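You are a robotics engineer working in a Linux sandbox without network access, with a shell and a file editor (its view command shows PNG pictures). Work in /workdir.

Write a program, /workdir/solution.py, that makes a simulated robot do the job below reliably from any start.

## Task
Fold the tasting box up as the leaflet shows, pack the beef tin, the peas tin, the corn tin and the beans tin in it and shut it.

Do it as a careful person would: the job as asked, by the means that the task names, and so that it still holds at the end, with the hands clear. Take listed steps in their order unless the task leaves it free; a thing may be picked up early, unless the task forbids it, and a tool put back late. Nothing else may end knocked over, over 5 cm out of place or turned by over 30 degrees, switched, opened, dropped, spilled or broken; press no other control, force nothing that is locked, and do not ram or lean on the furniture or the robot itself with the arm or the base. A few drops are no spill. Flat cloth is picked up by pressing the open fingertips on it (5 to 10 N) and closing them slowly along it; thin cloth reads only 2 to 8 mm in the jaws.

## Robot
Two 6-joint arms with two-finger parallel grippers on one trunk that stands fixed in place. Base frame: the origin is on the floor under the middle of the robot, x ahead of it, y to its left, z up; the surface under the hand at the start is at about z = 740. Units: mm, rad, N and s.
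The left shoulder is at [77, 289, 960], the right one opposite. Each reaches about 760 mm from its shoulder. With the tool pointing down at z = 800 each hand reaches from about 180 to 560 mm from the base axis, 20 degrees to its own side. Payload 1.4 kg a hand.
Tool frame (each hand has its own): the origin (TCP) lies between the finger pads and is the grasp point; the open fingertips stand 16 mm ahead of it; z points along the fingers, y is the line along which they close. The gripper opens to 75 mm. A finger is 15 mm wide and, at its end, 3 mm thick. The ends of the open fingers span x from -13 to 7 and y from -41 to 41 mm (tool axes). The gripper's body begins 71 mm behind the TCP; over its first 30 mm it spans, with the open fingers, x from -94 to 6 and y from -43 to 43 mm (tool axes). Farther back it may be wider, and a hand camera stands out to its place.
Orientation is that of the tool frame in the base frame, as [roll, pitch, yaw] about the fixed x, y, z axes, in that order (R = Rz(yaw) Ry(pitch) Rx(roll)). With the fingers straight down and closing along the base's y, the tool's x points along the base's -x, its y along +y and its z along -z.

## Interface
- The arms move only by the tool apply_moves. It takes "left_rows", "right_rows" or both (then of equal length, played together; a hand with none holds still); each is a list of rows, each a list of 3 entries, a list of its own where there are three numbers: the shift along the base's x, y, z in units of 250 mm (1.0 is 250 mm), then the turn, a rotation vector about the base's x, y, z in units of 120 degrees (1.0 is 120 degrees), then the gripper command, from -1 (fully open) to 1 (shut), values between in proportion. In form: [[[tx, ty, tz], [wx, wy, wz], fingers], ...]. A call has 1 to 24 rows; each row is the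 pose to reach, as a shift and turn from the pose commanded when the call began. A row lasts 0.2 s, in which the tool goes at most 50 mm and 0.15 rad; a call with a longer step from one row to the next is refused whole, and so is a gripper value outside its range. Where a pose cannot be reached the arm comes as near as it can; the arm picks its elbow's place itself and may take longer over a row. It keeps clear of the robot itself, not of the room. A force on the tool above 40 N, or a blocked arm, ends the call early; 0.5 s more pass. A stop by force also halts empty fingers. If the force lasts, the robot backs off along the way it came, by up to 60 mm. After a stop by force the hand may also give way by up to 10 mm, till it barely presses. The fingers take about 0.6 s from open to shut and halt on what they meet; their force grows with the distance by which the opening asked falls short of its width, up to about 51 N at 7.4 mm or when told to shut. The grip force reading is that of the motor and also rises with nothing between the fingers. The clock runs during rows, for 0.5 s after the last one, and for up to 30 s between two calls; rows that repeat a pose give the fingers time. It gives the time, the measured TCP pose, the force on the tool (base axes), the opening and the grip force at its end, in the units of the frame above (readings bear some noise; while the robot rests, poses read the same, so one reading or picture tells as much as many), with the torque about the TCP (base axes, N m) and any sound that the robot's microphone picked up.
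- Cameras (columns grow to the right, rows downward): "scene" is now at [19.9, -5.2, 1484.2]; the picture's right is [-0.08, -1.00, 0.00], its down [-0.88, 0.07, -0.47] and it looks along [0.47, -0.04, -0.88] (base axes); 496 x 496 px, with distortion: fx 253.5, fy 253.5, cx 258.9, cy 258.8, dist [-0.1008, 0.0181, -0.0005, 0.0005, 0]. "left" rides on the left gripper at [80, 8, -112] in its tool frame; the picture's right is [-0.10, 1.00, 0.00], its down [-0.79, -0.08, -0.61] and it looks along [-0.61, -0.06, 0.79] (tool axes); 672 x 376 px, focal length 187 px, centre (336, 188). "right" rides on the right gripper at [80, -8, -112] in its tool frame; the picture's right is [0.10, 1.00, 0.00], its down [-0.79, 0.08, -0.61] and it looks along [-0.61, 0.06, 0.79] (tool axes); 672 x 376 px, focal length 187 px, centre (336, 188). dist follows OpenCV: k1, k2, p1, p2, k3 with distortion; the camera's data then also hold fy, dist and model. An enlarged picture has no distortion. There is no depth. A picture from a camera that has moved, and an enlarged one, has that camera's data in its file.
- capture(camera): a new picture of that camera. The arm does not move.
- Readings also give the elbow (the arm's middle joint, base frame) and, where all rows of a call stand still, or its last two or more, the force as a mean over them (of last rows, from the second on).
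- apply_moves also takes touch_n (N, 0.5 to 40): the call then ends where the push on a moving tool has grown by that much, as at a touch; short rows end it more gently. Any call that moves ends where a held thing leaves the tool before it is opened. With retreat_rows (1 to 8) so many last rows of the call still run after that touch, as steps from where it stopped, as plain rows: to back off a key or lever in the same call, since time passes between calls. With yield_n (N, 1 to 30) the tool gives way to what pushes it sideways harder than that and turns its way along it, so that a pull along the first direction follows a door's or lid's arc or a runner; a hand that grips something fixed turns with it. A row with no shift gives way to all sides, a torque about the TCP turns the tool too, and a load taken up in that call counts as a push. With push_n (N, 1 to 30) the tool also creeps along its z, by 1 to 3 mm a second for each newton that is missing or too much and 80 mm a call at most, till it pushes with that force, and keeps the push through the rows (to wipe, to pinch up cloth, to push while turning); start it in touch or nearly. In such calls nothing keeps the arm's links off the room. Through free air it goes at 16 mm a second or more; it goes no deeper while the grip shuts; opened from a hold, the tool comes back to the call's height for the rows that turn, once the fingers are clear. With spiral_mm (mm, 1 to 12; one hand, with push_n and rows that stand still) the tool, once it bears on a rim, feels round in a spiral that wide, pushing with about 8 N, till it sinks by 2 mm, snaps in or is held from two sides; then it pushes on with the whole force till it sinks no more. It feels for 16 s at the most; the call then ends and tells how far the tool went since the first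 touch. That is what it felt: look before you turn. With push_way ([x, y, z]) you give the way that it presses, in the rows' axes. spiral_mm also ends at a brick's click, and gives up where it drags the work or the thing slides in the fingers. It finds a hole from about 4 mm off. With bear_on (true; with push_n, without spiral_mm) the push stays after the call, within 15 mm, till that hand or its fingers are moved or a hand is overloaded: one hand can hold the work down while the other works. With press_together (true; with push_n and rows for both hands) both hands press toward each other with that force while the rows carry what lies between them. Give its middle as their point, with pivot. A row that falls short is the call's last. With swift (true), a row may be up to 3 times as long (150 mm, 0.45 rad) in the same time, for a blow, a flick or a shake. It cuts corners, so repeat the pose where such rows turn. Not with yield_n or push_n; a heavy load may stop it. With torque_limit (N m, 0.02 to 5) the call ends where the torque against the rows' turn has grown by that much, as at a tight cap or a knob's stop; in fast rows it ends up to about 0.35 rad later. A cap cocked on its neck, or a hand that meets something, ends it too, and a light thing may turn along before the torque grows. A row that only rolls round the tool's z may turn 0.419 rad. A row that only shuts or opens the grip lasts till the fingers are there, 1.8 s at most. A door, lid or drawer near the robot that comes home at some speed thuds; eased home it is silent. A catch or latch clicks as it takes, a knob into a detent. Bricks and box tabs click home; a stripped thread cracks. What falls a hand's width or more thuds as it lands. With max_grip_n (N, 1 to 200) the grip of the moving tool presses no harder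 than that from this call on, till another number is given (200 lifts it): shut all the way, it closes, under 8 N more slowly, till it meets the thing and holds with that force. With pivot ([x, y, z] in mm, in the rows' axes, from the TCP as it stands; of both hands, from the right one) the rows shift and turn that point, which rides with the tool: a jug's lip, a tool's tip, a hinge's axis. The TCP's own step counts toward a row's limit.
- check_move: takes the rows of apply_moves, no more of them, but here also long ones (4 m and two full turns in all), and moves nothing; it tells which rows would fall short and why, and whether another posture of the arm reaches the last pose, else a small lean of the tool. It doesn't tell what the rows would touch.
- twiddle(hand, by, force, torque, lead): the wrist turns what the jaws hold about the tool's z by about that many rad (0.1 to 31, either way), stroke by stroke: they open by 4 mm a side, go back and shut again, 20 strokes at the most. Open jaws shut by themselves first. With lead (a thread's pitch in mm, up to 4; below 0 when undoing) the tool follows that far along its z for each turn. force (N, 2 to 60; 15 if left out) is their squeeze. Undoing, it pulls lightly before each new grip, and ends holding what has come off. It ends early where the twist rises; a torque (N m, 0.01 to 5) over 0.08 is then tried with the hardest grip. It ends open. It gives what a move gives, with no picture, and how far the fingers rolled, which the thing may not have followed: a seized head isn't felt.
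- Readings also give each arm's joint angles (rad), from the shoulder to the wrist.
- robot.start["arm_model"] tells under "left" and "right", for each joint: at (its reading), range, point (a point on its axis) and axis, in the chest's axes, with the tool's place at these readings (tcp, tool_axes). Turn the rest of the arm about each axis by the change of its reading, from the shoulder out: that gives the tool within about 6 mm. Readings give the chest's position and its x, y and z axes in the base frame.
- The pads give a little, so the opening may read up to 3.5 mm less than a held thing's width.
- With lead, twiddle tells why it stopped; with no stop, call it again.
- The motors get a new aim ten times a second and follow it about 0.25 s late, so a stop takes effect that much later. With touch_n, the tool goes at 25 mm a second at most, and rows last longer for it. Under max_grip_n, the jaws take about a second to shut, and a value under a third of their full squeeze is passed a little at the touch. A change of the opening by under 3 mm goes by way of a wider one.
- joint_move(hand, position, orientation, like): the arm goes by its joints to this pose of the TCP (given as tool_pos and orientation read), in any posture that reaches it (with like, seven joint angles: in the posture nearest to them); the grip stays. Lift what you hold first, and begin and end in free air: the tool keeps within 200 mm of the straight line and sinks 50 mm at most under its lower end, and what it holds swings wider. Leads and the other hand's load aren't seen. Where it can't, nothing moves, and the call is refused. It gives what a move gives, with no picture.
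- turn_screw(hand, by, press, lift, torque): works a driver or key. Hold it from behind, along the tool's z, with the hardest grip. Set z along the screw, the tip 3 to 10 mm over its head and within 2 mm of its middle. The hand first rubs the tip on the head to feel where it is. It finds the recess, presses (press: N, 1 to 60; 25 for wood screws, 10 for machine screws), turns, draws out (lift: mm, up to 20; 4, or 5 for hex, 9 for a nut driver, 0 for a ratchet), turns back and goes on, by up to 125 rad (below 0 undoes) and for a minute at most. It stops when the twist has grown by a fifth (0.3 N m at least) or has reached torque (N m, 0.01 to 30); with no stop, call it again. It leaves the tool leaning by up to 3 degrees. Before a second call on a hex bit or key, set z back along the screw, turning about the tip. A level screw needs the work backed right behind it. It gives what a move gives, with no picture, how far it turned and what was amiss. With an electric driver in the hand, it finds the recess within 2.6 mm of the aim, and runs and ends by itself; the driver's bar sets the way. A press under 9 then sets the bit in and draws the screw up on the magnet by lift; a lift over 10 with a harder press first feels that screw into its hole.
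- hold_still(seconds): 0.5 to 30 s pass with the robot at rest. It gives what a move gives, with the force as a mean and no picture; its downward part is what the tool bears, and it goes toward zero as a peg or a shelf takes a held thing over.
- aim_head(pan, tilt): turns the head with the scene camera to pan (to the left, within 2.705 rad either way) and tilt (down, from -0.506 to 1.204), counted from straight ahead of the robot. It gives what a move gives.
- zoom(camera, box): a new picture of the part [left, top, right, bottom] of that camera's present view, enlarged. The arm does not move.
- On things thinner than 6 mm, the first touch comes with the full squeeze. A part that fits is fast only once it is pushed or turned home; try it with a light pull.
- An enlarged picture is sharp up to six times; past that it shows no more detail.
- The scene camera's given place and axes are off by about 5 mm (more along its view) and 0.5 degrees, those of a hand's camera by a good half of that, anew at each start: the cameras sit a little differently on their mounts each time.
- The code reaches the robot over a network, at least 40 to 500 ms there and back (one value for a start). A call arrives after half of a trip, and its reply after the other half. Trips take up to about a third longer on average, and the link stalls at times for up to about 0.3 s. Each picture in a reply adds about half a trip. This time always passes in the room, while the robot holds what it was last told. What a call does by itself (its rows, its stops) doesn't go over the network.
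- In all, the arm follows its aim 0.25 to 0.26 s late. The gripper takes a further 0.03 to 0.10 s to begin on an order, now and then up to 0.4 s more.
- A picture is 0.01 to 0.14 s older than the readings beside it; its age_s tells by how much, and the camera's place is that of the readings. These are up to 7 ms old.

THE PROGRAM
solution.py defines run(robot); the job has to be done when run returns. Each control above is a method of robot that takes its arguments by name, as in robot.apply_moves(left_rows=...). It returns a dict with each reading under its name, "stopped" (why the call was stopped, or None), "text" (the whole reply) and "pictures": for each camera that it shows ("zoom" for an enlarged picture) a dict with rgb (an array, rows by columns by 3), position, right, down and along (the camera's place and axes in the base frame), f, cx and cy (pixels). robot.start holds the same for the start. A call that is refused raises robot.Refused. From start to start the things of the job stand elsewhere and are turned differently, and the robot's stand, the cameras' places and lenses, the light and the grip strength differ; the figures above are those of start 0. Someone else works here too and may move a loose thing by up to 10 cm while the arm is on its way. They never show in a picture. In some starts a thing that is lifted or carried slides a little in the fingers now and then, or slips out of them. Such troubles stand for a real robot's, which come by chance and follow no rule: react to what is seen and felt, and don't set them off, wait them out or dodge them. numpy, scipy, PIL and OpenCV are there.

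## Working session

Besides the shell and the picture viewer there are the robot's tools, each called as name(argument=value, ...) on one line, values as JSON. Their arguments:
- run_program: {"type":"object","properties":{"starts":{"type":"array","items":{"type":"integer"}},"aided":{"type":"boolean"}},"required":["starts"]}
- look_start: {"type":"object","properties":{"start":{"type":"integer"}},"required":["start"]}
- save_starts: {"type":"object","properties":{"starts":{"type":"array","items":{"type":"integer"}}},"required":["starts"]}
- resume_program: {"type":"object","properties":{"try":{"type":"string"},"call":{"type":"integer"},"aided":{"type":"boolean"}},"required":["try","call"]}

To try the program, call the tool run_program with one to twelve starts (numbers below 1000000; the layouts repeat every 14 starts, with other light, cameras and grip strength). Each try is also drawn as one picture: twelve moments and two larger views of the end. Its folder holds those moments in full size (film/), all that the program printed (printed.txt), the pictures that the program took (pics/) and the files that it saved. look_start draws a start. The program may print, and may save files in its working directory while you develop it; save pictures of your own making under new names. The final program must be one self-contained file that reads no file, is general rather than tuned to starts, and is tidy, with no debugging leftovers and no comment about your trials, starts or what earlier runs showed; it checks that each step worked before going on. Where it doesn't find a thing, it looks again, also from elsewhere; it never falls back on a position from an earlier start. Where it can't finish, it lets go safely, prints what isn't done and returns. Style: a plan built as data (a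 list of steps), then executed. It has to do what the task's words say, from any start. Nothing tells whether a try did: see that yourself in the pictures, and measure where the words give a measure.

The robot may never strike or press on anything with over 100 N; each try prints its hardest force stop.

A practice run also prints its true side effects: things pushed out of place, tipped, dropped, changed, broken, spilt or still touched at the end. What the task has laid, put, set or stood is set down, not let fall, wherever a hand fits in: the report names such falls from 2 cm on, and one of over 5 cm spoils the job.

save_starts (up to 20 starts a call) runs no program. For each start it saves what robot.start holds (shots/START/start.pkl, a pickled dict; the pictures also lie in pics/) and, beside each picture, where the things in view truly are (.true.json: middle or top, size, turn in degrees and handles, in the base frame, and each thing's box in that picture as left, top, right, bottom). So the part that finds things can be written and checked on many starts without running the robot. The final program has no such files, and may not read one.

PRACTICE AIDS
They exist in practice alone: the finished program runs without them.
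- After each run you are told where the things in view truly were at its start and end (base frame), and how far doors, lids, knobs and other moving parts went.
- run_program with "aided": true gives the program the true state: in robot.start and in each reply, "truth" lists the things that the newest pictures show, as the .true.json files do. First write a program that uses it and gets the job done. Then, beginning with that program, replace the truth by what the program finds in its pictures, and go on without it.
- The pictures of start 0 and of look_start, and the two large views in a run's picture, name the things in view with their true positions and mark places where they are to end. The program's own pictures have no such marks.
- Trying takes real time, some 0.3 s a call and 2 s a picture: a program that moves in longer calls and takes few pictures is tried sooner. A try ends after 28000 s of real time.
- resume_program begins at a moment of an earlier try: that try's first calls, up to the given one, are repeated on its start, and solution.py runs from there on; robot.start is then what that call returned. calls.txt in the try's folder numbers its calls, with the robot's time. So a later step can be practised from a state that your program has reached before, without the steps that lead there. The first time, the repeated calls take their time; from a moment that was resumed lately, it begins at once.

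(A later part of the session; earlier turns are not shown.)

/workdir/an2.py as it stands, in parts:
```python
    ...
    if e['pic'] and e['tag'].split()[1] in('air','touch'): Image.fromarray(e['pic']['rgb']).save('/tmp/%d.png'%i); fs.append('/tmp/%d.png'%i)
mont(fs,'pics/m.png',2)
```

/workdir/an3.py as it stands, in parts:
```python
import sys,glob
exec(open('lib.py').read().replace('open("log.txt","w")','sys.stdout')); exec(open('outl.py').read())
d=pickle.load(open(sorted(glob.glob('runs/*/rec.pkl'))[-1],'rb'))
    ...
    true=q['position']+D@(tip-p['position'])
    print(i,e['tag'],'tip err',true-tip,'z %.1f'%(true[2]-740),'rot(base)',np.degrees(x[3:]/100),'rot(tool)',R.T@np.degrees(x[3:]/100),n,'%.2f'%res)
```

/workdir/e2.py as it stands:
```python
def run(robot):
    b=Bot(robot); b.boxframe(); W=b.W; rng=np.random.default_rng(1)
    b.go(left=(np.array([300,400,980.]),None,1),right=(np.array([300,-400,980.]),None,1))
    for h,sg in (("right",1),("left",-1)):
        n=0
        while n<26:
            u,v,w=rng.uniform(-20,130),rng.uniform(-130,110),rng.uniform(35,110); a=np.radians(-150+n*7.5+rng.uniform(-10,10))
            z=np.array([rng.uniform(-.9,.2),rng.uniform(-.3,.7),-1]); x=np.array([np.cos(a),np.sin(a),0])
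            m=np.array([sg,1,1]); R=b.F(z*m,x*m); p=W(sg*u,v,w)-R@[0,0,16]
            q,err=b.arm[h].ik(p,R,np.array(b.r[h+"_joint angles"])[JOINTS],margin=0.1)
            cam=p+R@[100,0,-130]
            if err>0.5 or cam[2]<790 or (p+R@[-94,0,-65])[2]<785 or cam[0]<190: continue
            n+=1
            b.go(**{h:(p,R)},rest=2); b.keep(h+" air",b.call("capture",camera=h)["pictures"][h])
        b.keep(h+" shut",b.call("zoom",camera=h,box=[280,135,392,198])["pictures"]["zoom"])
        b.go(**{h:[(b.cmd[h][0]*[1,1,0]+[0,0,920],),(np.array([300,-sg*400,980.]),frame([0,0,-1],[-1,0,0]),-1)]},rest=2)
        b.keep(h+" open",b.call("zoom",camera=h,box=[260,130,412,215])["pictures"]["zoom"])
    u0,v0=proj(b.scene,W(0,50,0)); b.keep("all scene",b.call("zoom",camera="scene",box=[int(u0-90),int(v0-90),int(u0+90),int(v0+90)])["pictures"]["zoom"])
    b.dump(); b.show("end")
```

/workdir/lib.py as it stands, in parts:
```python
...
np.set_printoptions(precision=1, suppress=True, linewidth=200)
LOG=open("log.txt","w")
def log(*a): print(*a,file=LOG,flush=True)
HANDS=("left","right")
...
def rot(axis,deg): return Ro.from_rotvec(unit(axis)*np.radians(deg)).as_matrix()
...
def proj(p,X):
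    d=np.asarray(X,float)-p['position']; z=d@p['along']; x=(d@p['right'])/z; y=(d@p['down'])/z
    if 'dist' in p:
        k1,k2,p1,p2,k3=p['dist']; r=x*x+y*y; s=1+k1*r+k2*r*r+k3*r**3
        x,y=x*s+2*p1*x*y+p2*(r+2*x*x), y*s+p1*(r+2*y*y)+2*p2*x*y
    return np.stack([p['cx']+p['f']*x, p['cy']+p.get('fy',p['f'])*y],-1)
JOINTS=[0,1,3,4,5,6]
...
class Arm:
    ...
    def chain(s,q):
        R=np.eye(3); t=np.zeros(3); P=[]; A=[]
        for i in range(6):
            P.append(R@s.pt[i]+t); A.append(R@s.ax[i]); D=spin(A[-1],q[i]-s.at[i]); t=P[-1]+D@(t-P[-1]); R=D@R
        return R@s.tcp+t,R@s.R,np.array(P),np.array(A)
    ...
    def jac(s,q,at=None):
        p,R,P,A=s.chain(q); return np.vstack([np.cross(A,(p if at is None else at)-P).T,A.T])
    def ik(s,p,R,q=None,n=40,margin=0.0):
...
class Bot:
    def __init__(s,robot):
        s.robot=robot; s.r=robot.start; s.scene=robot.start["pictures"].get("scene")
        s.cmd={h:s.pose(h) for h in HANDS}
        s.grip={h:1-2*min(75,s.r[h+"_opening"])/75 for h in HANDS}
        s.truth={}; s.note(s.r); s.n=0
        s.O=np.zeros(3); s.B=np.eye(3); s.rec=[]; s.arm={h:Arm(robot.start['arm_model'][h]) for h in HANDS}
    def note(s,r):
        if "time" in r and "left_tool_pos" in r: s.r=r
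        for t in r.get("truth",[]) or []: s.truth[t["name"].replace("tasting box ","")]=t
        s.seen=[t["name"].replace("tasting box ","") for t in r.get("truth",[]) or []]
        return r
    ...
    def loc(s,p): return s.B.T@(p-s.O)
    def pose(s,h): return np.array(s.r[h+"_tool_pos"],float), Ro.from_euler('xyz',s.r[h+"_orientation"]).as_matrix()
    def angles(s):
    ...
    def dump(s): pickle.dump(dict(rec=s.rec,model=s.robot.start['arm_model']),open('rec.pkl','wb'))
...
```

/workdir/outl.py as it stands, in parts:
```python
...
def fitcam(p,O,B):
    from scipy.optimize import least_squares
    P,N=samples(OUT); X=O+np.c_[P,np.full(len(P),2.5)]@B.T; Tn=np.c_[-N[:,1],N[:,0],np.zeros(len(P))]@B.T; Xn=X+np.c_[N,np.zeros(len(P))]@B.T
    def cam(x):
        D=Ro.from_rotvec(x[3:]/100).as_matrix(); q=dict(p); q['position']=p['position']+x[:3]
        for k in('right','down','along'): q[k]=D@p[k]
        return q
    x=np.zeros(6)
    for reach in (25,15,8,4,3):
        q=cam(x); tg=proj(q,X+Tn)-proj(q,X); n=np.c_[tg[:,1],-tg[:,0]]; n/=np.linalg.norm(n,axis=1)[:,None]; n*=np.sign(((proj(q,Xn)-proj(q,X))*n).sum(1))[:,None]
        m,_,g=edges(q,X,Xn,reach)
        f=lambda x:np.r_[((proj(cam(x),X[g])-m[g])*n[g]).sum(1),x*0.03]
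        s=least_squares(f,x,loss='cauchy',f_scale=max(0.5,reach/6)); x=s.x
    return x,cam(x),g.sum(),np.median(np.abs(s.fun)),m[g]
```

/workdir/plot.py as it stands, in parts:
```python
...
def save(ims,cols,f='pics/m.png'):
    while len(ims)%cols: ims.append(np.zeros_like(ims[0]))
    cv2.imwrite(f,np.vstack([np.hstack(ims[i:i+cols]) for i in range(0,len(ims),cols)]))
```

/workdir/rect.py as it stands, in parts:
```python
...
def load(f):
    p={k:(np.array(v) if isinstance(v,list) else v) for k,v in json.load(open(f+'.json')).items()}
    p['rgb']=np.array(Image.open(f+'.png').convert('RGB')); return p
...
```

```bash
cd /workdir && cat > an4.py <<'EOF'
import sys,glob
exec(open('lib.py').read().replace('open("log.txt","w")','sys.stdout')); exec(open('outl.py').read())
from scipy.optimize import least_squares
for run in ('016_start10','016_start5'):
    d=pickle.load(open(f'runs/{run}/rec.pkl','rb')); out=[]
    for i,e in enumerate(d['rec']):
        h,k=e['tag'].split(); p=e['pic']; r=e['r']; b=e['truth']['tasting box']; O=np.array(b['centre'][:2]+[740.]); B=rot([0,0,1],b['yaw'])
        if k!='air': continue
        x,q,n,res,m=fitcam(p,O,B)
        R=Ro.from_euler('xyz',r[h+'_orientation']).as_matrix(); tip=r[h+'_tool_pos']+R@[0,0,16]; D=Ro.from_rotvec(x[3:]/100).as_matrix()
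        true=q['position']+D@(tip-p['position'])
        print(i,h,'tip err',true-tip,'rot(base)',np.degrees(x[3:]/100),'rot(tool)',R.T@np.degrees(x[3:]/100),n,'%.2f'%res,'q',np.array(r[h+'_joint angles'])[JOINTS])
        out.append(dict(h=h,x=x,n=n,res=res,r=r,p={k:v for k,v in p.items() if k!='rgb'},q={k:v for k,v in q.items() if k!='rgb'},O=O,B=B,cmd=e['cmd'][h]))
    pickle.dump((out,d['model']),open(f'cal_{run}.pkl','wb'))
EOF
python3 an4.py | head -60
```

```text
0 right tip err [-1.8  2.   0.1] rot(base) [-2.2  0.9 -1.6] rot(tool) [ 1.7 -1.6  1.7] 142 0.04 q [0.4 1.  1.2 0.7 1.1 1.2]
1 right tip err [1.8 1.4 0.8] rot(base) [-1.5 -0.4 -1.5] rot(tool) [ 0.5 -1.8  1.1] 213 0.08 q [0.5 0.4 2.  0.5 1.6 1.5]
2 right tip err [-2.5  3.  -0.2] rot(base) [-2.2  0.9 -1.6] rot(tool) [ 1.7 -1.5  1.7] 147 0.04 q [0.4 0.9 1.4 0.5 1.  1.1]
3 right tip err [0.5 3.6 1.1] rot(base) [-1.  -0.1 -1.8] rot(tool) [ 0.9 -1.6  0.9] 228 0.06 q [ 0.8  0.3  2.3 -0.1  1.7  1.5]
4 right tip err [-2.5  2.3  0.8] rot(base) [-0.9  1.2 -2.2] rot(tool) [ 1.6 -1.2  1.8] 165 0.24 q [ 0.3  0.5  2.1 -0.2  1.2  1. ]
5 right tip err [-1.4  3.1  1.1] rot(base) [-0.8 -0.4 -1.8] rot(tool) [ 1.  -1.4  1.1] 199 0.09 q [0.8 0.6 1.8 0.3 1.8 1.3]
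6 right tip err [-0.3  2.4  3.3] rot(base) [-2.  -0.1 -2. ] rot(tool) [ 2.3 -1.2  1. ] 201 0.02 q [0.7 0.2 2.2 0.2 1.6 0.9]
7 right tip err [-5.5  1.3 -0.8] rot(base) [-0.9  0.6 -1.7] rot(tool) [ 1.5 -0.5  1.3] 164 0.30 q [0.5 0.7 1.6 0.2 1.3 0.7]
8 right tip err [-5.1  0.4 -0.8] rot(base) [-1.6  0.7 -1.6] rot(tool) [ 1.8 -0.   1.5] 186 0.12 q [0.5 0.7 1.6 0.4 1.1 0.5]
9 right tip err [-7.3  0.5  2. ] rot(base) [-0.8 -0.4 -2.1] rot(tool) [ 1.7 -0.7  1.3] 189 0.26 q [0.6 0.3 2.2 0.1 1.7 0.6]
10 right tip err [ 0.2 -0.2  2. ] rot(base) [-2.1  0.2 -1.5] rot(tool) [ 2.2 -0.1  1.5] 220 0.26 q [0.5 0.3 2.1 0.5 1.2 0.4]
11 right tip err [-0.  -0.1  1.1] rot(base) [-1.8  0.6 -1.5] rot(tool) [2.  0.2 1.5] 246 0.34 q [0.5 0.4 2.1 0.3 1.1 0.4]
12 right tip err [-2.4 -3.2  0.9] rot(base) [-0.6 -0.1 -1.4] rot(tool) [0.8 0.2 1.2] 198 0.04 q [0.7 1.  1.  1.  1.5 0.1]
13 right tip err [-2.3 -1.5 -0.6] rot(base) [-1.8  0.1 -1.3] rot(tool) [1.5 0.7 1.4] 238 0.01 q [ 0.4  0.9  1.1  1.2  1.3 -0.2]
14 right tip err [ 0.1 -2.  -0.1] rot(base) [-1.1  0.8 -1.8] rot(tool) [1.5 0.9 1.5] 260 0.24 q [ 0.5  0.2  2.4 -0.1  1.3 -0.1]
15 right tip err [-0.3 -2.2  2.5] rot(base) [-1.2 -0.4 -1.5] rot(tool) [1.3 0.7 1.2] 263 0.32 q [ 0.8  0.4  2.   0.5  1.5 -0.2]
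16 right tip err [-3.8 -3.4 -0.8] rot(base) [-1.4  0.3 -1.5] rot(tool) [1.  1.2 1.5] 242 0.33 q [ 0.5  0.9  1.   1.   1.3 -0.5]
17 right tip err [-1.7 -4.2 -1.6] rot(base) [-0.9  0.3 -1.4] rot(tool) [0.8 1.  1.2] 239 0.24 q [ 0.9  0.5  2.   0.1  1.4 -0.3]
18 right tip err [-3.3 -2.5 -1. ] rot(base) [-0.4  0.3 -1.8] rot(tool) [0.1 1.2 1.4] 278 0.03 q [ 0.6  0.4  2.   0.2  1.6 -1. ]
19 right tip err [-1.8 -2.7 -1.1] rot(base) [-2.2  0.7 -0.9] rot(tool) [0.3 2.  1.5] 285 0.26 q [ 0.5  0.7  1.6  0.7  1.  -0.9]
20 right tip err [-3.4 -3.2  0.6] rot(base) [-2.1  0.1 -1.1] rot(tool) [0.1 1.9 1.4] 286 0.35 q [ 0.6  1.1  0.7  1.2  1.2 -1.1]
21 right tip err [ 0.1 -2.5 -3.5] rot(base) [-1.2  1.  -1.7] rot(tool) [-0.7  1.6  1.6] 224 0.06 q [ 0.5  0.3  2.5 -0.2  1.2 -1.4]
22 right tip err [-0.9 -4.9 -1. ] rot(base) [ 0.   0.3 -1.5] rot(tool) [-0.   0.8  1.2] 140 0.23 q [ 1.   0.5  2.2 -0.2  1.7 -1.2]
23 right tip err [-1.9 -4.7 -2.9] rot(base) [-0.5  0.5 -1.9] rot(tool) [-0.4  1.3  1.5] 252 0.35 q [ 0.7  0.5  2.1 -0.1  1.6 -1.3]
24 right tip err [ 0.3 -3.8  3.7] rot(base) [-0.8 -1.6 -1.1] rot(tool) [0.7 1.5 1.4] 153 0.06 q [ 0.9  1.   1.   1.2  1.7 -1.3]
25 right tip err [ 0.6 -3.   2.9] rot(base) [-0.7 -0.5 -1.4] rot(tool) [-0.4  1.2  1.1] 226 0.04 q [ 0.9  0.2  2.2  0.5  1.8 -1.5]
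28 left tip err [-1.2  2.2 -7.1] rot(base) [2.5 0.9 0.7] rot(tool) [-1.8 -2.  -0.5] 159 0.04 q [0.3 0.7 1.9 0.3 1.2 1.4]
29 left tip err [ 4.1  5.5 -5.6] rot(base) [ 2.5 -0.3  0.5] rot(tool) [-1.  -2.3  0.2] 246 0.20 q [0.8 0.3 2.1 0.5 1.8 1.8]
30 left tip err [-0.4  4.8 -4.8] rot(base) [2.1 0.3 0. ] rot(tool) [-1.5 -1.5 -0.1] 189 0.06 q [0.2 0.7 1.4 1.  1.5 1.2]
31 left tip err [-0.7  3.2 -6.5] rot(base) [2.6 0.6 1. ] rot(tool) [-2.5 -1.3 -0.3] 153 0.07 q [0.4 0.7 1.5 0.5 1.5 1.1]
32 left tip err [ 2.6 -0.9 -6.4] rot(base) [ 3.7  0.5 -0. ] rot(tool) [-3.5 -1.2 -0.6] 156 0.41 q [0.4 0.8 1.6 0.6 1.  0.8]
33 left tip err [ 2.6  1.5 -7.4] rot(base) [3.4 0.5 0.4] rot(tool) [-3.2 -1.  -0.6] 169 0.05 q [0.4 0.6 2.  0.3 1.1 0.9]
34 left tip err [ 4.2  3.  -5.6] rot(base) [ 3.1 -0.4 -0. ] rot(tool) [-2.8 -1.3 -0.6] 190 0.09 q [0.5 0.6 1.8 0.9 1.2 0.8]
35 left tip err [-1.2  0.8 -5.9] rot(base) [2.6 0.8 0. ] rot(tool) [-2.6  0.1 -0.8] 155 0.03 q [0.2 0.9 1.4 0.7 0.8 0.4]
36 left tip err [ 2.4  3.1 -8.2] rot(base) [ 2.   0.2 -0.3] rot(tool) [-2.   0.4 -0.3] 189 0.07 q [0.4 0.8 1.5 0.8 1.  0.3]
37 left tip err [ 2.7  4.9 -7. ] rot(base) [ 2.1  0.2 -0.1] rot(tool) [-2.   0.5 -0.3] 188 0.38 q [0.5 0.8 1.5 0.8 1.1 0.3]
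38 left tip err [ 1.5  0.7 -9. ] rot(base) [ 1.3  0.3 -0.1] rot(tool) [-1.3  0.4 -0.2] 153 0.04 q [0.2 0.8 1.4 0.9 1.2 0.1]
39 left tip err [ 0.6  4.  -2. ] rot(base) [2.1 0.1 0.4] rot(tool) [-1.7  1.   0.8] 187 0.28 q [0.6 0.5 2.1 0.1 1.9 0.1]
40 left tip err [ 0.7  0.6 -5.1] rot(base) [2.1 0.9 0.8] rot(tool) [-2.3  0.9 -0. ] 208 0.26 q [ 0.2  0.4  2.3 -0.3  1.2  0.3]
41 left tip err [ 0.3 -2.6 -7.5] rot(base) [ 1.9  0.6 -0.3] rot(tool) [-1.2  1.5 -0.3] 178 0.04 q [ 0.2  1.   1.1  1.   0.9 -0.4]
42 left tip err [ 4.5  5.2 -6. ] rot(base) [1.9 0.4 0.3] rot(tool) [-1.3  1.5  0.1] 235 0.07 q [ 0.5  0.4  1.9  0.3  1.4 -0.1]
43 left tip err [ 1.7  0.1 -5.9] rot(base) [2.2 0.6 0.6] rot(tool) [-1.6  1.7 -0.2] 279 0.03 q [ 0.3  0.2  2.2  0.4  1.3 -0.3]
44 left tip err [ 4.7  3.2 -2.8] rot(base) [ 2.1 -0.3  0.4] rot(tool) [-1.1  1.8  0.3] 295 0.30 q [ 0.7  0.3  2.2  0.3  1.6 -0.4]
45 left tip err [ 8.5  4.6 -3.8] rot(base) [ 2.3 -1.2 -0.5] rot(tool) [-2.3  1.4 -0.3] 206 0.31 q [ 0.8  1.   1.2  1.3  1.5 -0.2]
46 left tip err [ 3.2  1.8 -7.6] rot(base) [2.4 0.1 0.2] rot(tool) [-1.5  1.8 -0.6] 283 0.18 q [ 0.5  0.3  2.2  0.4  0.9 -0.4]
47 left tip err [ 2.7  2.  -5.4] rot(base) [1.9 0.  1.3] rot(tool) [-0.8  2.2 -0.2] 209 0.05 q [ 0.6  0.3  2.2  0.   1.5 -0.7]
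48 left tip err [ 4.4  1.  -5.6] rot(base) [2.1 0.1 1. ] rot(tool) [ 0.1  2.3 -0.2] 237 0.05 q [ 0.6 -0.2  2.7  0.   1.3 -1. ]
49 left tip err [ 5.1  2.2 -4.5] rot(base) [ 2.2 -0.5  0.6] rot(tool) [-0.3  2.4  0.2] 191 0.05 q [ 0.8  0.3  2.2  0.2  1.5 -0.9]
50 left tip err [ 0.7  3.9 -4.2] rot(base) [ 2.2 -0.1  0.6] rot(tool) [ 0.5  2.1 -0.4] 212 0.06 q [ 0.5  0.7  1.5  0.7  1.3 -1.4]
51 left tip err [ 1.4  3.9 -5.4] rot(base) [ 2.1 -0.4  0.1] rot(tool) [ 0.3  2.1 -0.4] 175 0.10 q [ 0.6  0.7  1.5  0.9  1.2 -1.4]
52 left tip err [ 6.8  3.1 -1. ] rot(base) [ 1.8 -1.  -0. ] rot(tool) [0.  2.  0.5] 233 0.05 q [ 1.   0.1  2.3  0.6  1.9 -1.1]
53 left tip err [ 1.3  4.3 -5.4] rot(base) [ 1.4 -0.4  0.9] rot(tool) [ 0.5  1.6 -0.1] 167 0.39 q [ 0.8  0.3  2.3  0.   1.5 -1.4]
0 right tip err [1.8 6.  1.2] rot(base) [-1.1 -1.  -0.8] rot(tool) [-0.4 -1.6  0.1] 158 0.04 q [0.2 0.8 1.7 0.4 1.2 1.3]
1 right tip err [ 4.7  3.2 -1.3] rot(base) [ 0.1 -1.8 -0.4] rot(tool) [-1.8 -0.5  0.3] 223 0.14 q [0.5 0.2 2.2 0.5 1.7 1.7]
2 right tip err [0.6 5.9 1. ] rot(base) [-0.6 -1.2 -0.9] rot(tool) [-0.7 -1.4 -0.1] 158 0.04 q [0.3 0.7 1.9 0.2 1.1 1.3]
3 right tip err [5.1 5.8 3.2] rot(base) [ 0.2 -1.4 -0.8] rot(tool) [-1.1 -1.   0.5] 233 0.02 q [ 0.8  0.2  2.4 -0.   1.9  1.7]
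4 right tip err [0.6 4.2 4.8] rot(base) [-0.2 -1.2 -1. ] rot(tool) [-0.7 -1.4  0.1] 178 0.09 q [ 0.1  0.3  2.5 -0.3  1.2  1.1]
5 right tip err [1.5 5.8 1.6] rot(base) [ 0.5 -1.6 -0.6] rot(tool) [-1.3 -1.   0.7] 195 0.02 q [0.7 0.5 2.  0.2 1.8 1.5]
6 right tip err [0.  5.2 2.6] rot(base) [ 0.  -1.1 -0.9] rot(tool) [-0.4 -1.4  0.2] 171 0.05 q [ 0.4  0.5  2.  -0.   1.4  1. ]
7 right tip err [-2.3  7.4  0.2] rot(base) [-0.3 -1.1 -0.6] rot(tool) [ 0.  -1.3 -0.2] 184 0.02 q [0.4 0.5 1.9 0.2 1.2 0.7]
```

```bash
cd /workdir && cat > an5.py <<'EOF'
import sys,glob
exec(open('lib.py').read().replace('open("log.txt","w")','sys.stdout'))
from scipy.optimize import least_squares
np.set_printoptions(precision=2)
def grav(arm,q):
    p,R,P,A=arm.chain(q); g=np.array([0,0,-9.81e-3])
    ms=[(1.0,(P[1]+P[2])/2,1),(0.5,P[2],1),(1.0,(P[2]+P[3])/2,2),(0.4,P[4],3),(0.4,P[5],4),(0.8,p+R@[-30,0,-100],5)]
    t=np.zeros(6)
    for m,c,k in ms:
        for j in range(k+1): t[j]+=A[j]@np.cross(c-P[j],m*g)
    return t
for run in ('016_start10','016_start5'):
    out,model=pickle.load(open(f'cal_{run}.pkl','rb'))
    for h in HANDS:
        arm=Arm(model[h]); E=[e for e in out if e['h']==h]
        Js=[];Y=[];G=[];Rs=[];Q=[]
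        for e in E:
            r=e['r']; q=np.array(r[h+'_joint angles'])[JOINTS]; R=Ro.from_euler('xyz',r[h+'_orientation']).as_matrix(); tip=r[h+'_tool_pos']+R@[0,0,16]
            D=Ro.from_rotvec(e['x'][3:]/100).as_matrix(); true=e['q']['position']+D@(tip-e['p']['position'])
            Y.append(np.r_[true-tip,e['x'][3:]/100]); Js.append(arm.jac(q,tip)); G.append(grav(arm,q)); Rs.append(R); Q.append(q)
        Y=np.array(Y);G=np.array(G); w=np.array([1,1,1,150,150,150])
        if run=='016_start10' and h=='left': print('G',G.min(0),G.max(0))
        for name in ('off','off+cam','off+cam+flex','off+cam+flex+back','off+cam+flex+back+base'):
            M=[]
            for J,g,R in zip(Js,G,Rs):
                c=[J*0.03]
                if 'cam' in name: c.append(np.block([[R*3,np.zeros((3,3))],[np.zeros((3,3)),R*0.01]]))
                if 'flex' in name: c.append(J*g*0.01)
                if 'back' in name: c.append(J*np.tanh(g/0.05)*0.01)
                if 'base' in name: c.append(np.block([[np.eye(3)*2,np.zeros((3,3))],[np.zeros((3,3)),np.eye(3)*0.005]]))
                M.append(np.hstack(c)*w[:,None])
            M=np.vstack(M); y=(Y*w).ravel()
            x=np.linalg.solve(M.T@M+0.5*np.eye(M.shape[1]),M.T@y); res=(y-M@x).reshape(-1,6)/w
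            print(run,h,name,'rms pos',res[:,:3].std(0),'rot',np.degrees(res[:,3:].std(0)))
            if name=='off+cam+flex+back': print('   off',np.degrees(x[:6]*.03),'cam',x[6:9]*3,np.degrees(x[9:12]*.01),'flex',np.degrees(x[12:18]*.01),'back',np.degrees(x[18:24]*.01))
EOF
python3 an5.py
```

```text
G [ 0.    3.4   4.23 -0.49 -0.32 -0.07] [ 0.   12.99  5.58  1.19  0.46  0.06]
016_start10 left off rms pos [1.94 1.92 1.71] rot [0.48 0.23 0.2 ]
016_start10 left off+cam rms pos [2.19 1.6  1.41] rot [0.45 0.22 0.23]
016_start10 left off+cam+flex rms pos [1.7  1.66 1.3 ] rot [0.47 0.2  0.24]
016_start10 left off+cam+flex+back rms pos [1.65 1.65 1.26] rot [0.48 0.18 0.24]
   off [ 0.25  1.02 -0.99  0.97  1.95  0.17] cam [-0.59  0.6   3.  ] [-0.27 -0.07 -0.01] flex [ 0.   -0.03  0.    0.44 -0.45  0.02] back [ 0.    0.11 -0.11  0.21  0.07 -0.05]
016_start10 left off+cam+flex+back+base rms pos [1.21 1.31 1.11] rot [0.44 0.17 0.21]
016_start10 right off rms pos [2.   1.99 1.56] rot [0.4  0.19 0.18]
016_start10 right off+cam rms pos [1.63 1.02 1.08] rot [0.31 0.2  0.18]
016_start10 right off+cam+flex rms pos [1.5  0.99 1.05] rot [0.3  0.19 0.17]
016_start10 right off+cam+flex+back rms pos [1.43 0.98 1.02] rot [0.3  0.22 0.18]
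   off [ 0.55  0.19 -1.31  0.79  1.62  1.63] cam [ 2.6   1.29 -1.73] [ 0.05 -0.23  0.13] flex [ 0.    0.02  0.1   0.61 -0.32  0.01] back [ 0.    0.02 -0.15 -0.04  0.19  0.09]
016_start10 right off+cam+flex+back+base rms pos [1.44 0.97 0.96] rot [0.3  0.2  0.19]
016_start5 left off rms pos [1.54 2.24 1.86] rot [0.41 0.25 0.22]
016_start5 left off+cam rms pos [1.37 1.36 1.3 ] rot [0.44 0.25 0.24]
016_start5 left off+cam+flex rms pos [1.28 1.3  1.28] rot [0.45 0.17 0.24]
016_start5 left off+cam+flex+back rms pos [1.26 1.28 1.25] rot [0.46 0.16 0.24]
   off [-0.32  0.52 -0.37  0.81 -0.16  1.79] cam [ 0.7  -2.78  2.92] [ 0.01 -0.   -0.16] flex [ 0.    0.01 -0.02  0.44 -0.1   0.05] back [ 0.    0.06 -0.04  0.05  0.17 -0.02]
016_start5 left off+cam+flex+back+base rms pos [1.22 1.18 1.17] rot [0.41 0.17 0.22]
016_start5 right off rms pos [2.32 1.66 2.15] rot [0.45 0.27 0.19]
016_start5 right off+cam rms pos [1.4  1.43 1.43] rot [0.39 0.2  0.18]
016_start5 right off+cam+flex rms pos [1.27 1.32 1.27] rot [0.42 0.19 0.17]
016_start5 right off+cam+flex+back rms pos [1.23 1.27 1.25] rot [0.44 0.2  0.17]
   off [ 0.66 -1.18  0.33 -1.68  0.99  0.88] cam [0.81 3.2  3.35] [-0.07 -0.05  0.01] flex [ 0.    0.05  0.17  0.23 -0.34 -0.03] back [ 0.   -0.13  0.04 -0.06  0.18  0.02]
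016_start5 right off+cam+flex+back+base rms pos [1.11 0.97 1.11] rot [0.33 0.2  0.19]
```

```bash
cd /workdir && cat > an6.py <<'EOF'
exec(open('an5.py').read().split("for run in")[0])
for run in ('016_start10','016_start5'):
    out,model=pickle.load(open(f'cal_{run}.pkl','rb'))
    for h in HANDS:
        arm=Arm(model[h]); E=[e for e in out if e['h']==h]
        Js=[];Y=[];G=[];Rs=[];Q=[];DQ=[]
        for e in E:
            r=e['r']; q=np.array(r[h+'_joint angles'])[JOINTS]; R=Ro.from_euler('xyz',r[h+'_orientation']).as_matrix(); tip=r[h+'_tool_pos']+R@[0,0,16]
            D=Ro.from_rotvec(e['x'][3:]/100).as_matrix(); true=e['q']['position']+D@(tip-e['p']['position'])
            Y.append(np.r_[true-tip,e['x'][3:]/100]); Js.append(arm.jac(q,tip)); G.append(grav(arm,q)); Rs.append(R); Q.append(q)
            DQ.append(arm.ik(*e['cmd'],q)[0]-q)
        Y=np.array(Y);G=np.array(G); w=np.array([1,1,1,150,150,150]); Q=np.array(Q); S=np.sign(np.diff(Q,axis=0,prepend=Q[:1])); DQ=np.array(DQ)
        if h=='right': print(np.degrees(DQ).std(0),np.degrees(DQ).mean(0),[round(np.corrcoef(S[:,i],DQ[:,i])[0,1],2) for i in range(6)])
        for name in ('off+cam+flex+dir','off+cam+flex+dq','off+cam+flex+scale','off+cam+flex+scale+dir','off+cam+flex+scale+dir+base'):
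            M=[]
            for J,g,R,s,dq,q in zip(Js,G,Rs,S,DQ,Q):
                c=[J*0.03]
                c.append(np.block([[R*3,np.zeros((3,3))],[np.zeros((3,3)),R*0.01]]))
                c.append(J*g*0.01)
                if 'dir' in name: c.append(J*s*0.01)
                if 'dq' in name: c.append(J*dq*1)
                if 'scale' in name: c.append(J*(q-Q.mean(0))*0.02)
                if 'base' in name: c.append(np.block([[np.eye(3)*2,np.zeros((3,3))],[np.zeros((3,3)),np.eye(3)*0.005]]))
                M.append(np.hstack(c)*w[:,None])
            M=np.vstack(M); y=(Y*w).ravel()
            x=np.linalg.solve(M.T@M+0.3*np.eye(M.shape[1]),M.T@y); res=(y-M@x).reshape(-1,6)/w
            print(run,h,name,'rms pos',res[:,:3].std(0),'rot',np.degrees(res[:,3:].std(0)), np.degrees(x[18:24]*.01) if 'dir' in name else x[18:24])
EOF
python3 an6.py
```

```text
016_start10 left off+cam+flex+dir rms pos [1.45 1.41 1.28] rot [0.47 0.19 0.27] [-0.18 -0.04 -0.08 -0.15 -0.08 -0.14]
016_start10 left off+cam+flex+dq rms pos [1.66 1.52 1.26] rot [0.5  0.2  0.24] [-0.25 -0.13 -0.08 -0.2   0.18 -0.15]
016_start10 left off+cam+flex+scale rms pos [1.14 1.28 1.22] rot [0.45 0.21 0.32] [-1.22 -0.94 -0.49 -0.19 -0.26  0.16]
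016_start10 left off+cam+flex+scale+dir rms pos [1.04 1.18 1.23] rot [0.46 0.2  0.28] [-0.04 -0.03 -0.06 -0.15 -0.06 -0.18]
016_start10 left off+cam+flex+scale+dir+base rms pos [0.83 1.22 0.99] rot [0.44 0.16 0.21] [-0.03 -0.05 -0.06 -0.14 -0.04 -0.09]
[0.18 0.26 0.32 0.55 0.61 0.56] [ 0.01  0.    0.07 -0.02 -0.02 -0.17] [np.float64(0.25), np.float64(0.6), np.float64(0.14), np.float64(0.37), np.float64(0.91), np.float64(0.84)]
016_start10 right off+cam+flex+dir rms pos [1.34 0.88 0.95] rot [0.28 0.22 0.17] [-0.09 -0.15 -0.13 -0.16 -0.13 -0.06]
016_start10 right off+cam+flex+dq rms pos [1.43 0.98 0.93] rot [0.3  0.2  0.18] [-0.23 -0.38 -0.31 -0.05 -0.02 -0.02]
016_start10 right off+cam+flex+scale rms pos [1.33 0.97 0.98] rot [0.27 0.21 0.21] [-0.44 -0.06 -0.53 -0.7  -0.01 -0.02]
016_start10 right off+cam+flex+scale+dir rms pos [1.28 0.88 0.89] rot [0.27 0.21 0.19] [-0.07 -0.13 -0.09 -0.13 -0.14 -0.07]
016_start10 right off+cam+flex+scale+dir+base rms pos [1.27 0.88 0.82] rot [0.27 0.2  0.2 ] [-0.08 -0.13 -0.09 -0.12 -0.16 -0.07]
016_start5 left off+cam+flex+dir rms pos [1.17 1.08 1.27] rot [0.44 0.19 0.21] [-0.12 -0.05 -0.08 -0.11 -0.01 -0.11]
016_start5 left off+cam+flex+dq rms pos [1.21 1.29 1.21] rot [0.44 0.17 0.23] [-0.18 -0.29 -0.2  -0.11  0.06 -0.14]
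016_start5 left off+cam+flex+scale rms pos [1.08 1.3  1.22] rot [0.44 0.16 0.22] [-0.79 -0.08 -0.5  -0.56 -0.01  0.1 ]
016_start5 left off+cam+flex+scale+dir rms pos [1.04 1.17 1.18] rot [0.44 0.18 0.21] [-0.08 -0.05 -0.07 -0.11 -0.01 -0.12]
016_start5 left off+cam+flex+scale+dir+base rms pos [0.96 1.12 1.07] rot [0.38 0.19 0.2 ] [-0.1  -0.04 -0.05 -0.11 -0.05 -0.12]
[0.14 0.3  0.33 0.61 0.57 0.56] [ 0.04  0.06  0.06 -0.18 -0.04  0.01] [np.float64(0.18), np.float64(0.46), np.float64(0.15), np.float64(0.63), np.float64(0.94), np.float64(0.94)]
016_start5 right off+cam+flex+dir rms pos [1.23 1.3  1.17] rot [0.43 0.19 0.14] [-0.07 -0.08 -0.04 -0.04 -0.09 -0.12]
016_start5 right off+cam+flex+dq rms pos [1.27 1.24 1.24] rot [0.43 0.21 0.15] [-0.04 -0.07 -0.15 -0.08 -0.03 -0.15]
016_start5 right off+cam+flex+scale rms pos [1.25 1.14 1.19] rot [0.4  0.21 0.17] [ 0.01 -0.08 -0.81 -0.18  0.02 -0.01]
016_start5 right off+cam+flex+scale+dir rms pos [1.24 1.07 1.08] rot [0.41 0.21 0.14] [-0.1  -0.07 -0.01 -0.01 -0.12 -0.13]
016_start5 right off+cam+flex+scale+dir+base rms pos [0.95 0.92 0.91] rot [0.31 0.19 0.17] [-0.11 -0.09 -0.04 -0.05 -0.08 -0.24]
```

```bash
cd /workdir && cat > an7.py <<'EOF'
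import sys,glob
exec(open('lib.py').read().replace('open("log.txt","w")','sys.stdout'))
ims=[]
for run in ('016_start10','016_start5'):
    d=pickle.load(open(f'runs/{run}/rec.pkl','rb'))
    for i,e in enumerate(d['rec']):
        h,k=e['tag'].split(); p=e['pic']; r=e['r']
        if k in('shut','open') or (i==12 ):
            R=Ro.from_euler('xyz',r[h+'_orientation']).as_matrix(); o=r[h+'_opening']/2
            im=(255*(p['rgb']/255.)**0.6).astype(np.uint8).copy()
            for s in(-1,1):
                for x,z in((7,16),(-7,16),(7,0),(7,-20)):
                    u,v=proj(p,r[h+'_tool_pos']+R@[x,s*o,z]); cv2.circle(im,(int(u),int(v)),2,(255,0,0) if z==16 else (0,255,0),-1)
            print(run,e['tag'],p['f'],p['cx'],p['cy'],o,R.T@(p['position']-r[h+'_tool_pos']))
            ims.append(im)
Image.fromarray(np.vstack([np.hstack(ims[0:2]),np.hstack(ims[2:4]),np.hstack(ims[6:8])])).save('pics/m.png')
EOF
python3 an7.py
```

```text
016_start10 right air 187.4 336.0 188.0 0.0 [  80.    -7.7 -111.3]
016_start10 right shut 1118.7 336.0 316.3 0.0 [  79.9   -8.4 -111.5]
016_start10 right open 828.7 336.0 256.5 37.45 [  79.8   -7.3 -111.4]
016_start10 left shut 1118.7 336.0 316.3 0.0 [  80.1    7.9 -112. ]
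016_start10 left open 828.7 336.0 256.5 37.55 [  80.     8.3 -111.7]
016_start5 right air 187.4 336.0 188.0 0.0 [  79.9   -8.5 -111.4]
016_start5 right shut 1118.7 336.0 316.3 0.0 [  79.9   -8.2 -111.4]
016_start5 right open 828.7 336.0 256.5 37.65 [  79.5   -8.4 -111.3]
016_start5 left shut 1118.7 336.0 316.3 0.1 [  80.     8.3 -111.6]
016_start5 left open 828.7 336.0 256.5 37.55 [  79.7    7.3 -111.9]
```

View /workdir/pics/m.png

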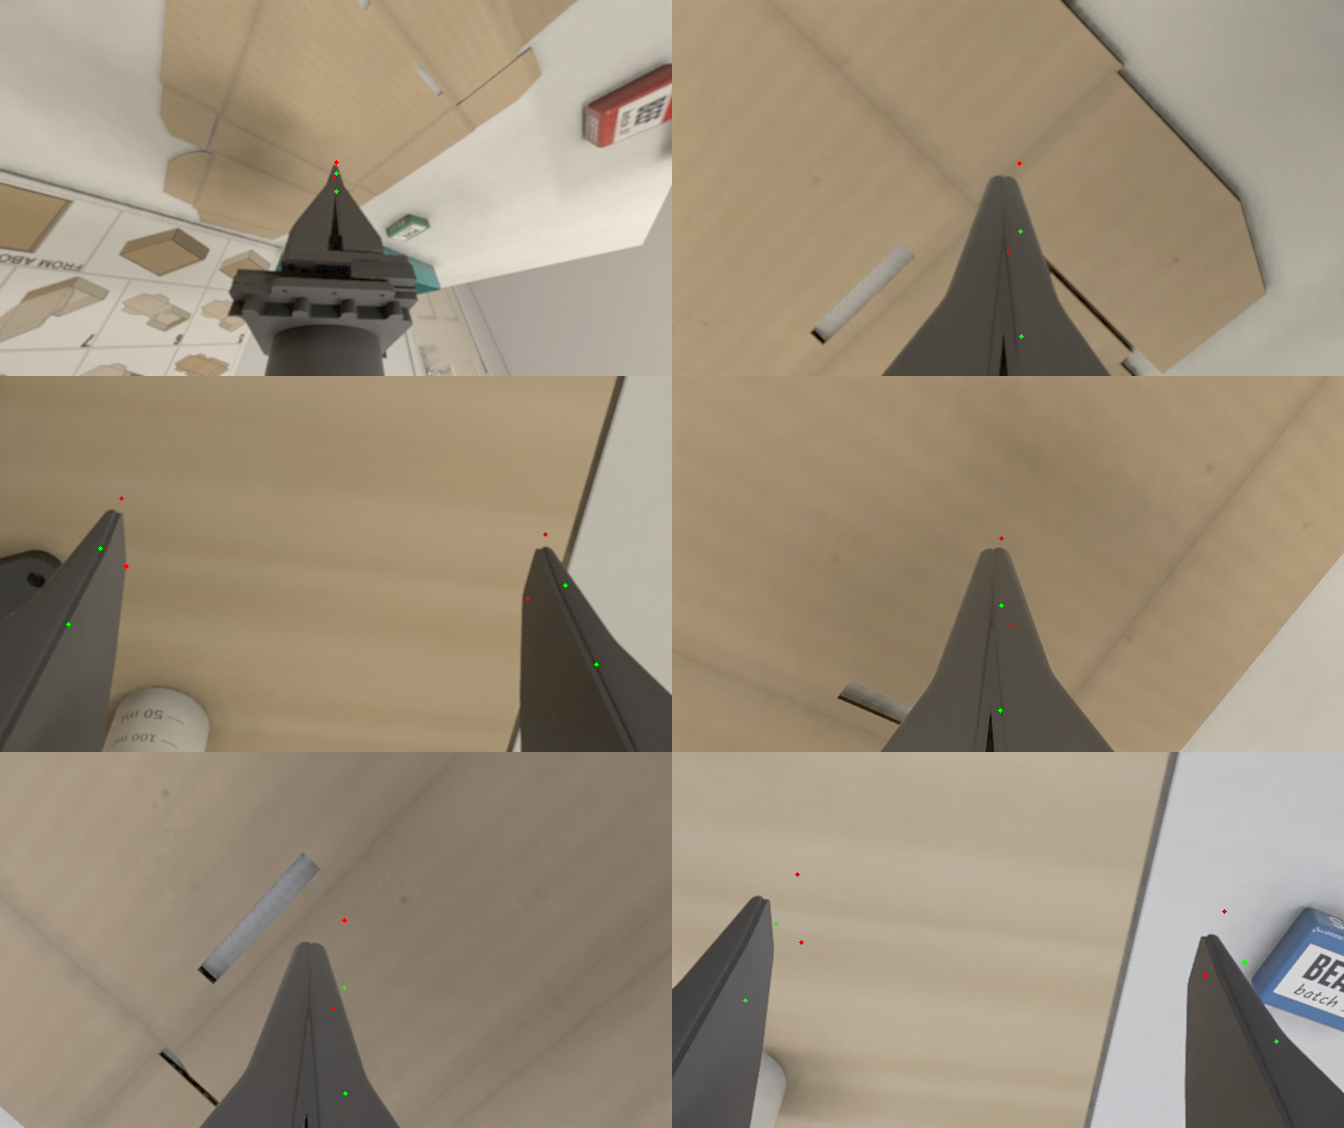

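```bash
cd /workdir && python3 - <<'EOF'
s=open('outl.py').read()
s=s.replace("X=O+np.c_[P,np.full(len(P),2.5)]@B.T;","X=O+np.c_[P,np.full(len(P),3.0)]@B.T; X[:,2]-=3*(((p['position']-X)*(np.c_[N,0*N[:,0]]@B.T)).sum(1)>0);")
open('outl.py','w').write(s)
EOF
python3 an4.py >/dev/null; python3 an5.py; python3 an6.py | grep -v scale
```

```text
G [ 0.    3.4   4.23 -0.49 -0.32 -0.07] [ 0.   12.99  5.58  1.19  0.46  0.06]
016_start10 left off rms pos [1.93 1.59 1.65] rot [0.52 0.23 0.18]
016_start10 left off+cam rms pos [2.11 1.39 1.47] rot [0.49 0.23 0.2 ]
016_start10 left off+cam+flex rms pos [1.65 1.43 1.35] rot [0.5  0.2  0.21]
016_start10 left off+cam+flex+back rms pos [1.6  1.43 1.3 ] rot [0.51 0.18 0.21]
   off [ 0.22  1.08 -0.89  0.83  1.93  0.17] cam [-0.29  0.7   2.25] [-0.21 -0.13 -0.  ] flex [ 0.   -0.04 -0.    0.38 -0.55  0.01] back [ 0.    0.12 -0.1   0.23  0.07 -0.07]
016_start10 left off+cam+flex+back+base rms pos [1.24 1.13 1.19] rot [0.47 0.18 0.18]
016_start10 right off rms pos [2.03 2.34 1.65] rot [0.46 0.18 0.2 ]
016_start10 right off+cam rms pos [1.64 0.87 1.24] rot [0.32 0.17 0.21]
016_start10 right off+cam+flex rms pos [1.54 0.89 1.23] rot [0.29 0.16 0.2 ]
016_start10 right off+cam+flex+back rms pos [1.48 0.88 1.2 ] rot [0.29 0.19 0.2 ]
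   off [ 0.47  0.26 -1.06  0.68  1.51  1.64] cam [ 3.13  1.39 -2.12] [ 0.05 -0.29  0.13] flex [ 0.    0.01  0.08  0.49 -0.21 -0.01] back [ 0.    0.03 -0.12 -0.01  0.19  0.17]
016_start10 right off+cam+flex+back+base rms pos [1.48 0.88 1.14] rot [0.29 0.2  0.2 ]
016_start5 left off rms pos [1.67 2.27 1.86] rot [0.47 0.25 0.2 ]
016_start5 left off+cam rms pos [1.52 1.34 1.43] rot [0.5  0.25 0.21]
016_start5 left off+cam+flex rms pos [1.46 1.29 1.4 ] rot [0.5  0.18 0.21]
016_start5 left off+cam+flex+back rms pos [1.44 1.25 1.37] rot [0.52 0.17 0.21]
   off [-0.36  0.49 -0.34  0.68 -0.22  1.8 ] cam [ 1.03 -2.65  2.8 ] [ 0.07 -0.02 -0.16] flex [ 0.    0.01  0.01  0.38 -0.11  0.04] back [ 0.    0.05 -0.04  0.05  0.2  -0.03]
016_start5 left off+cam+flex+back+base rms pos [1.41 1.12 1.26] rot [0.47 0.18 0.21]
016_start5 right off rms pos [2.43 1.64 2.17] rot [0.49 0.28 0.2 ]
016_start5 right off+cam rms pos [1.41 1.37 1.36] rot [0.43 0.21 0.2 ]
016_start5 right off+cam+flex rms pos [1.31 1.33 1.26] rot [0.45 0.19 0.19]
016_start5 right off+cam+flex+back rms pos [1.26 1.25 1.24] rot [0.47 0.2  0.18]
   off [ 0.61 -1.15  0.8  -1.88  0.95  0.91] cam [1.22 3.3  2.66] [-0.07 -0.1  -0.01] flex [ 0.    0.05  0.1   0.14 -0.47 -0.04] back [ 0.   -0.13  0.09 -0.03  0.2   0.05]
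016_start5 right off+cam+flex+back+base rms pos [1.15 0.99 1.14] rot [0.39 0.2  0.19]
016_start10 left off+cam+flex+dir rms pos [1.45 1.22 1.34] rot [0.5  0.2  0.23] [-0.16 -0.05 -0.07 -0.12 -0.07 -0.09]
016_start10 left off+cam+flex+dq rms pos [1.63 1.31 1.31] rot [0.53 0.2  0.21] [-0.21 -0.11 -0.07 -0.16  0.19 -0.08]
[0.18 0.26 0.32 0.55 0.61 0.56] [ 0.01  0.    0.07 -0.02 -0.02 -0.17] [np.float64(0.25), np.float64(0.6), np.float64(0.14), np.float64(0.37), np.float64(0.91), np.float64(0.84)]
016_start10 right off+cam+flex+dir rms pos [1.42 0.88 1.16] rot [0.29 0.19 0.19] [-0.06 -0.13 -0.11 -0.1  -0.11 -0.08]
016_start10 right off+cam+flex+dq rms pos [1.49 0.89 1.15] rot [0.29 0.17 0.2 ] [-0.19 -0.35 -0.27 -0.06 -0.05 -0.09]
016_start5 left off+cam+flex+dir rms pos [1.34 1.12 1.43] rot [0.48 0.19 0.18] [-0.12 -0.04 -0.06 -0.08 -0.02 -0.12]
016_start5 left off+cam+flex+dq rms pos [1.39 1.29 1.34] rot [0.49 0.18 0.2 ] [-0.15 -0.32 -0.21 -0.09  0.02 -0.14]
[0.14 0.3  0.33 0.61 0.57 0.56] [ 0.04  0.06  0.06 -0.18 -0.04  0.01] [np.float64(0.18), np.float64(0.46), np.float64(0.15), np.float64(0.63), np.float64(0.94), np.float64(0.94)]
016_start5 right off+cam+flex+dir rms pos [1.27 1.32 1.12] rot [0.46 0.2  0.16] [-0.04 -0.09 -0.04 -0.04 -0.05 -0.13]
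016_start5 right off+cam+flex+dq rms pos [1.32 1.18 1.18] rot [0.47 0.21 0.17] [-0.26 -0.14 -0.2  -0.09 -0.04 -0.21]
```

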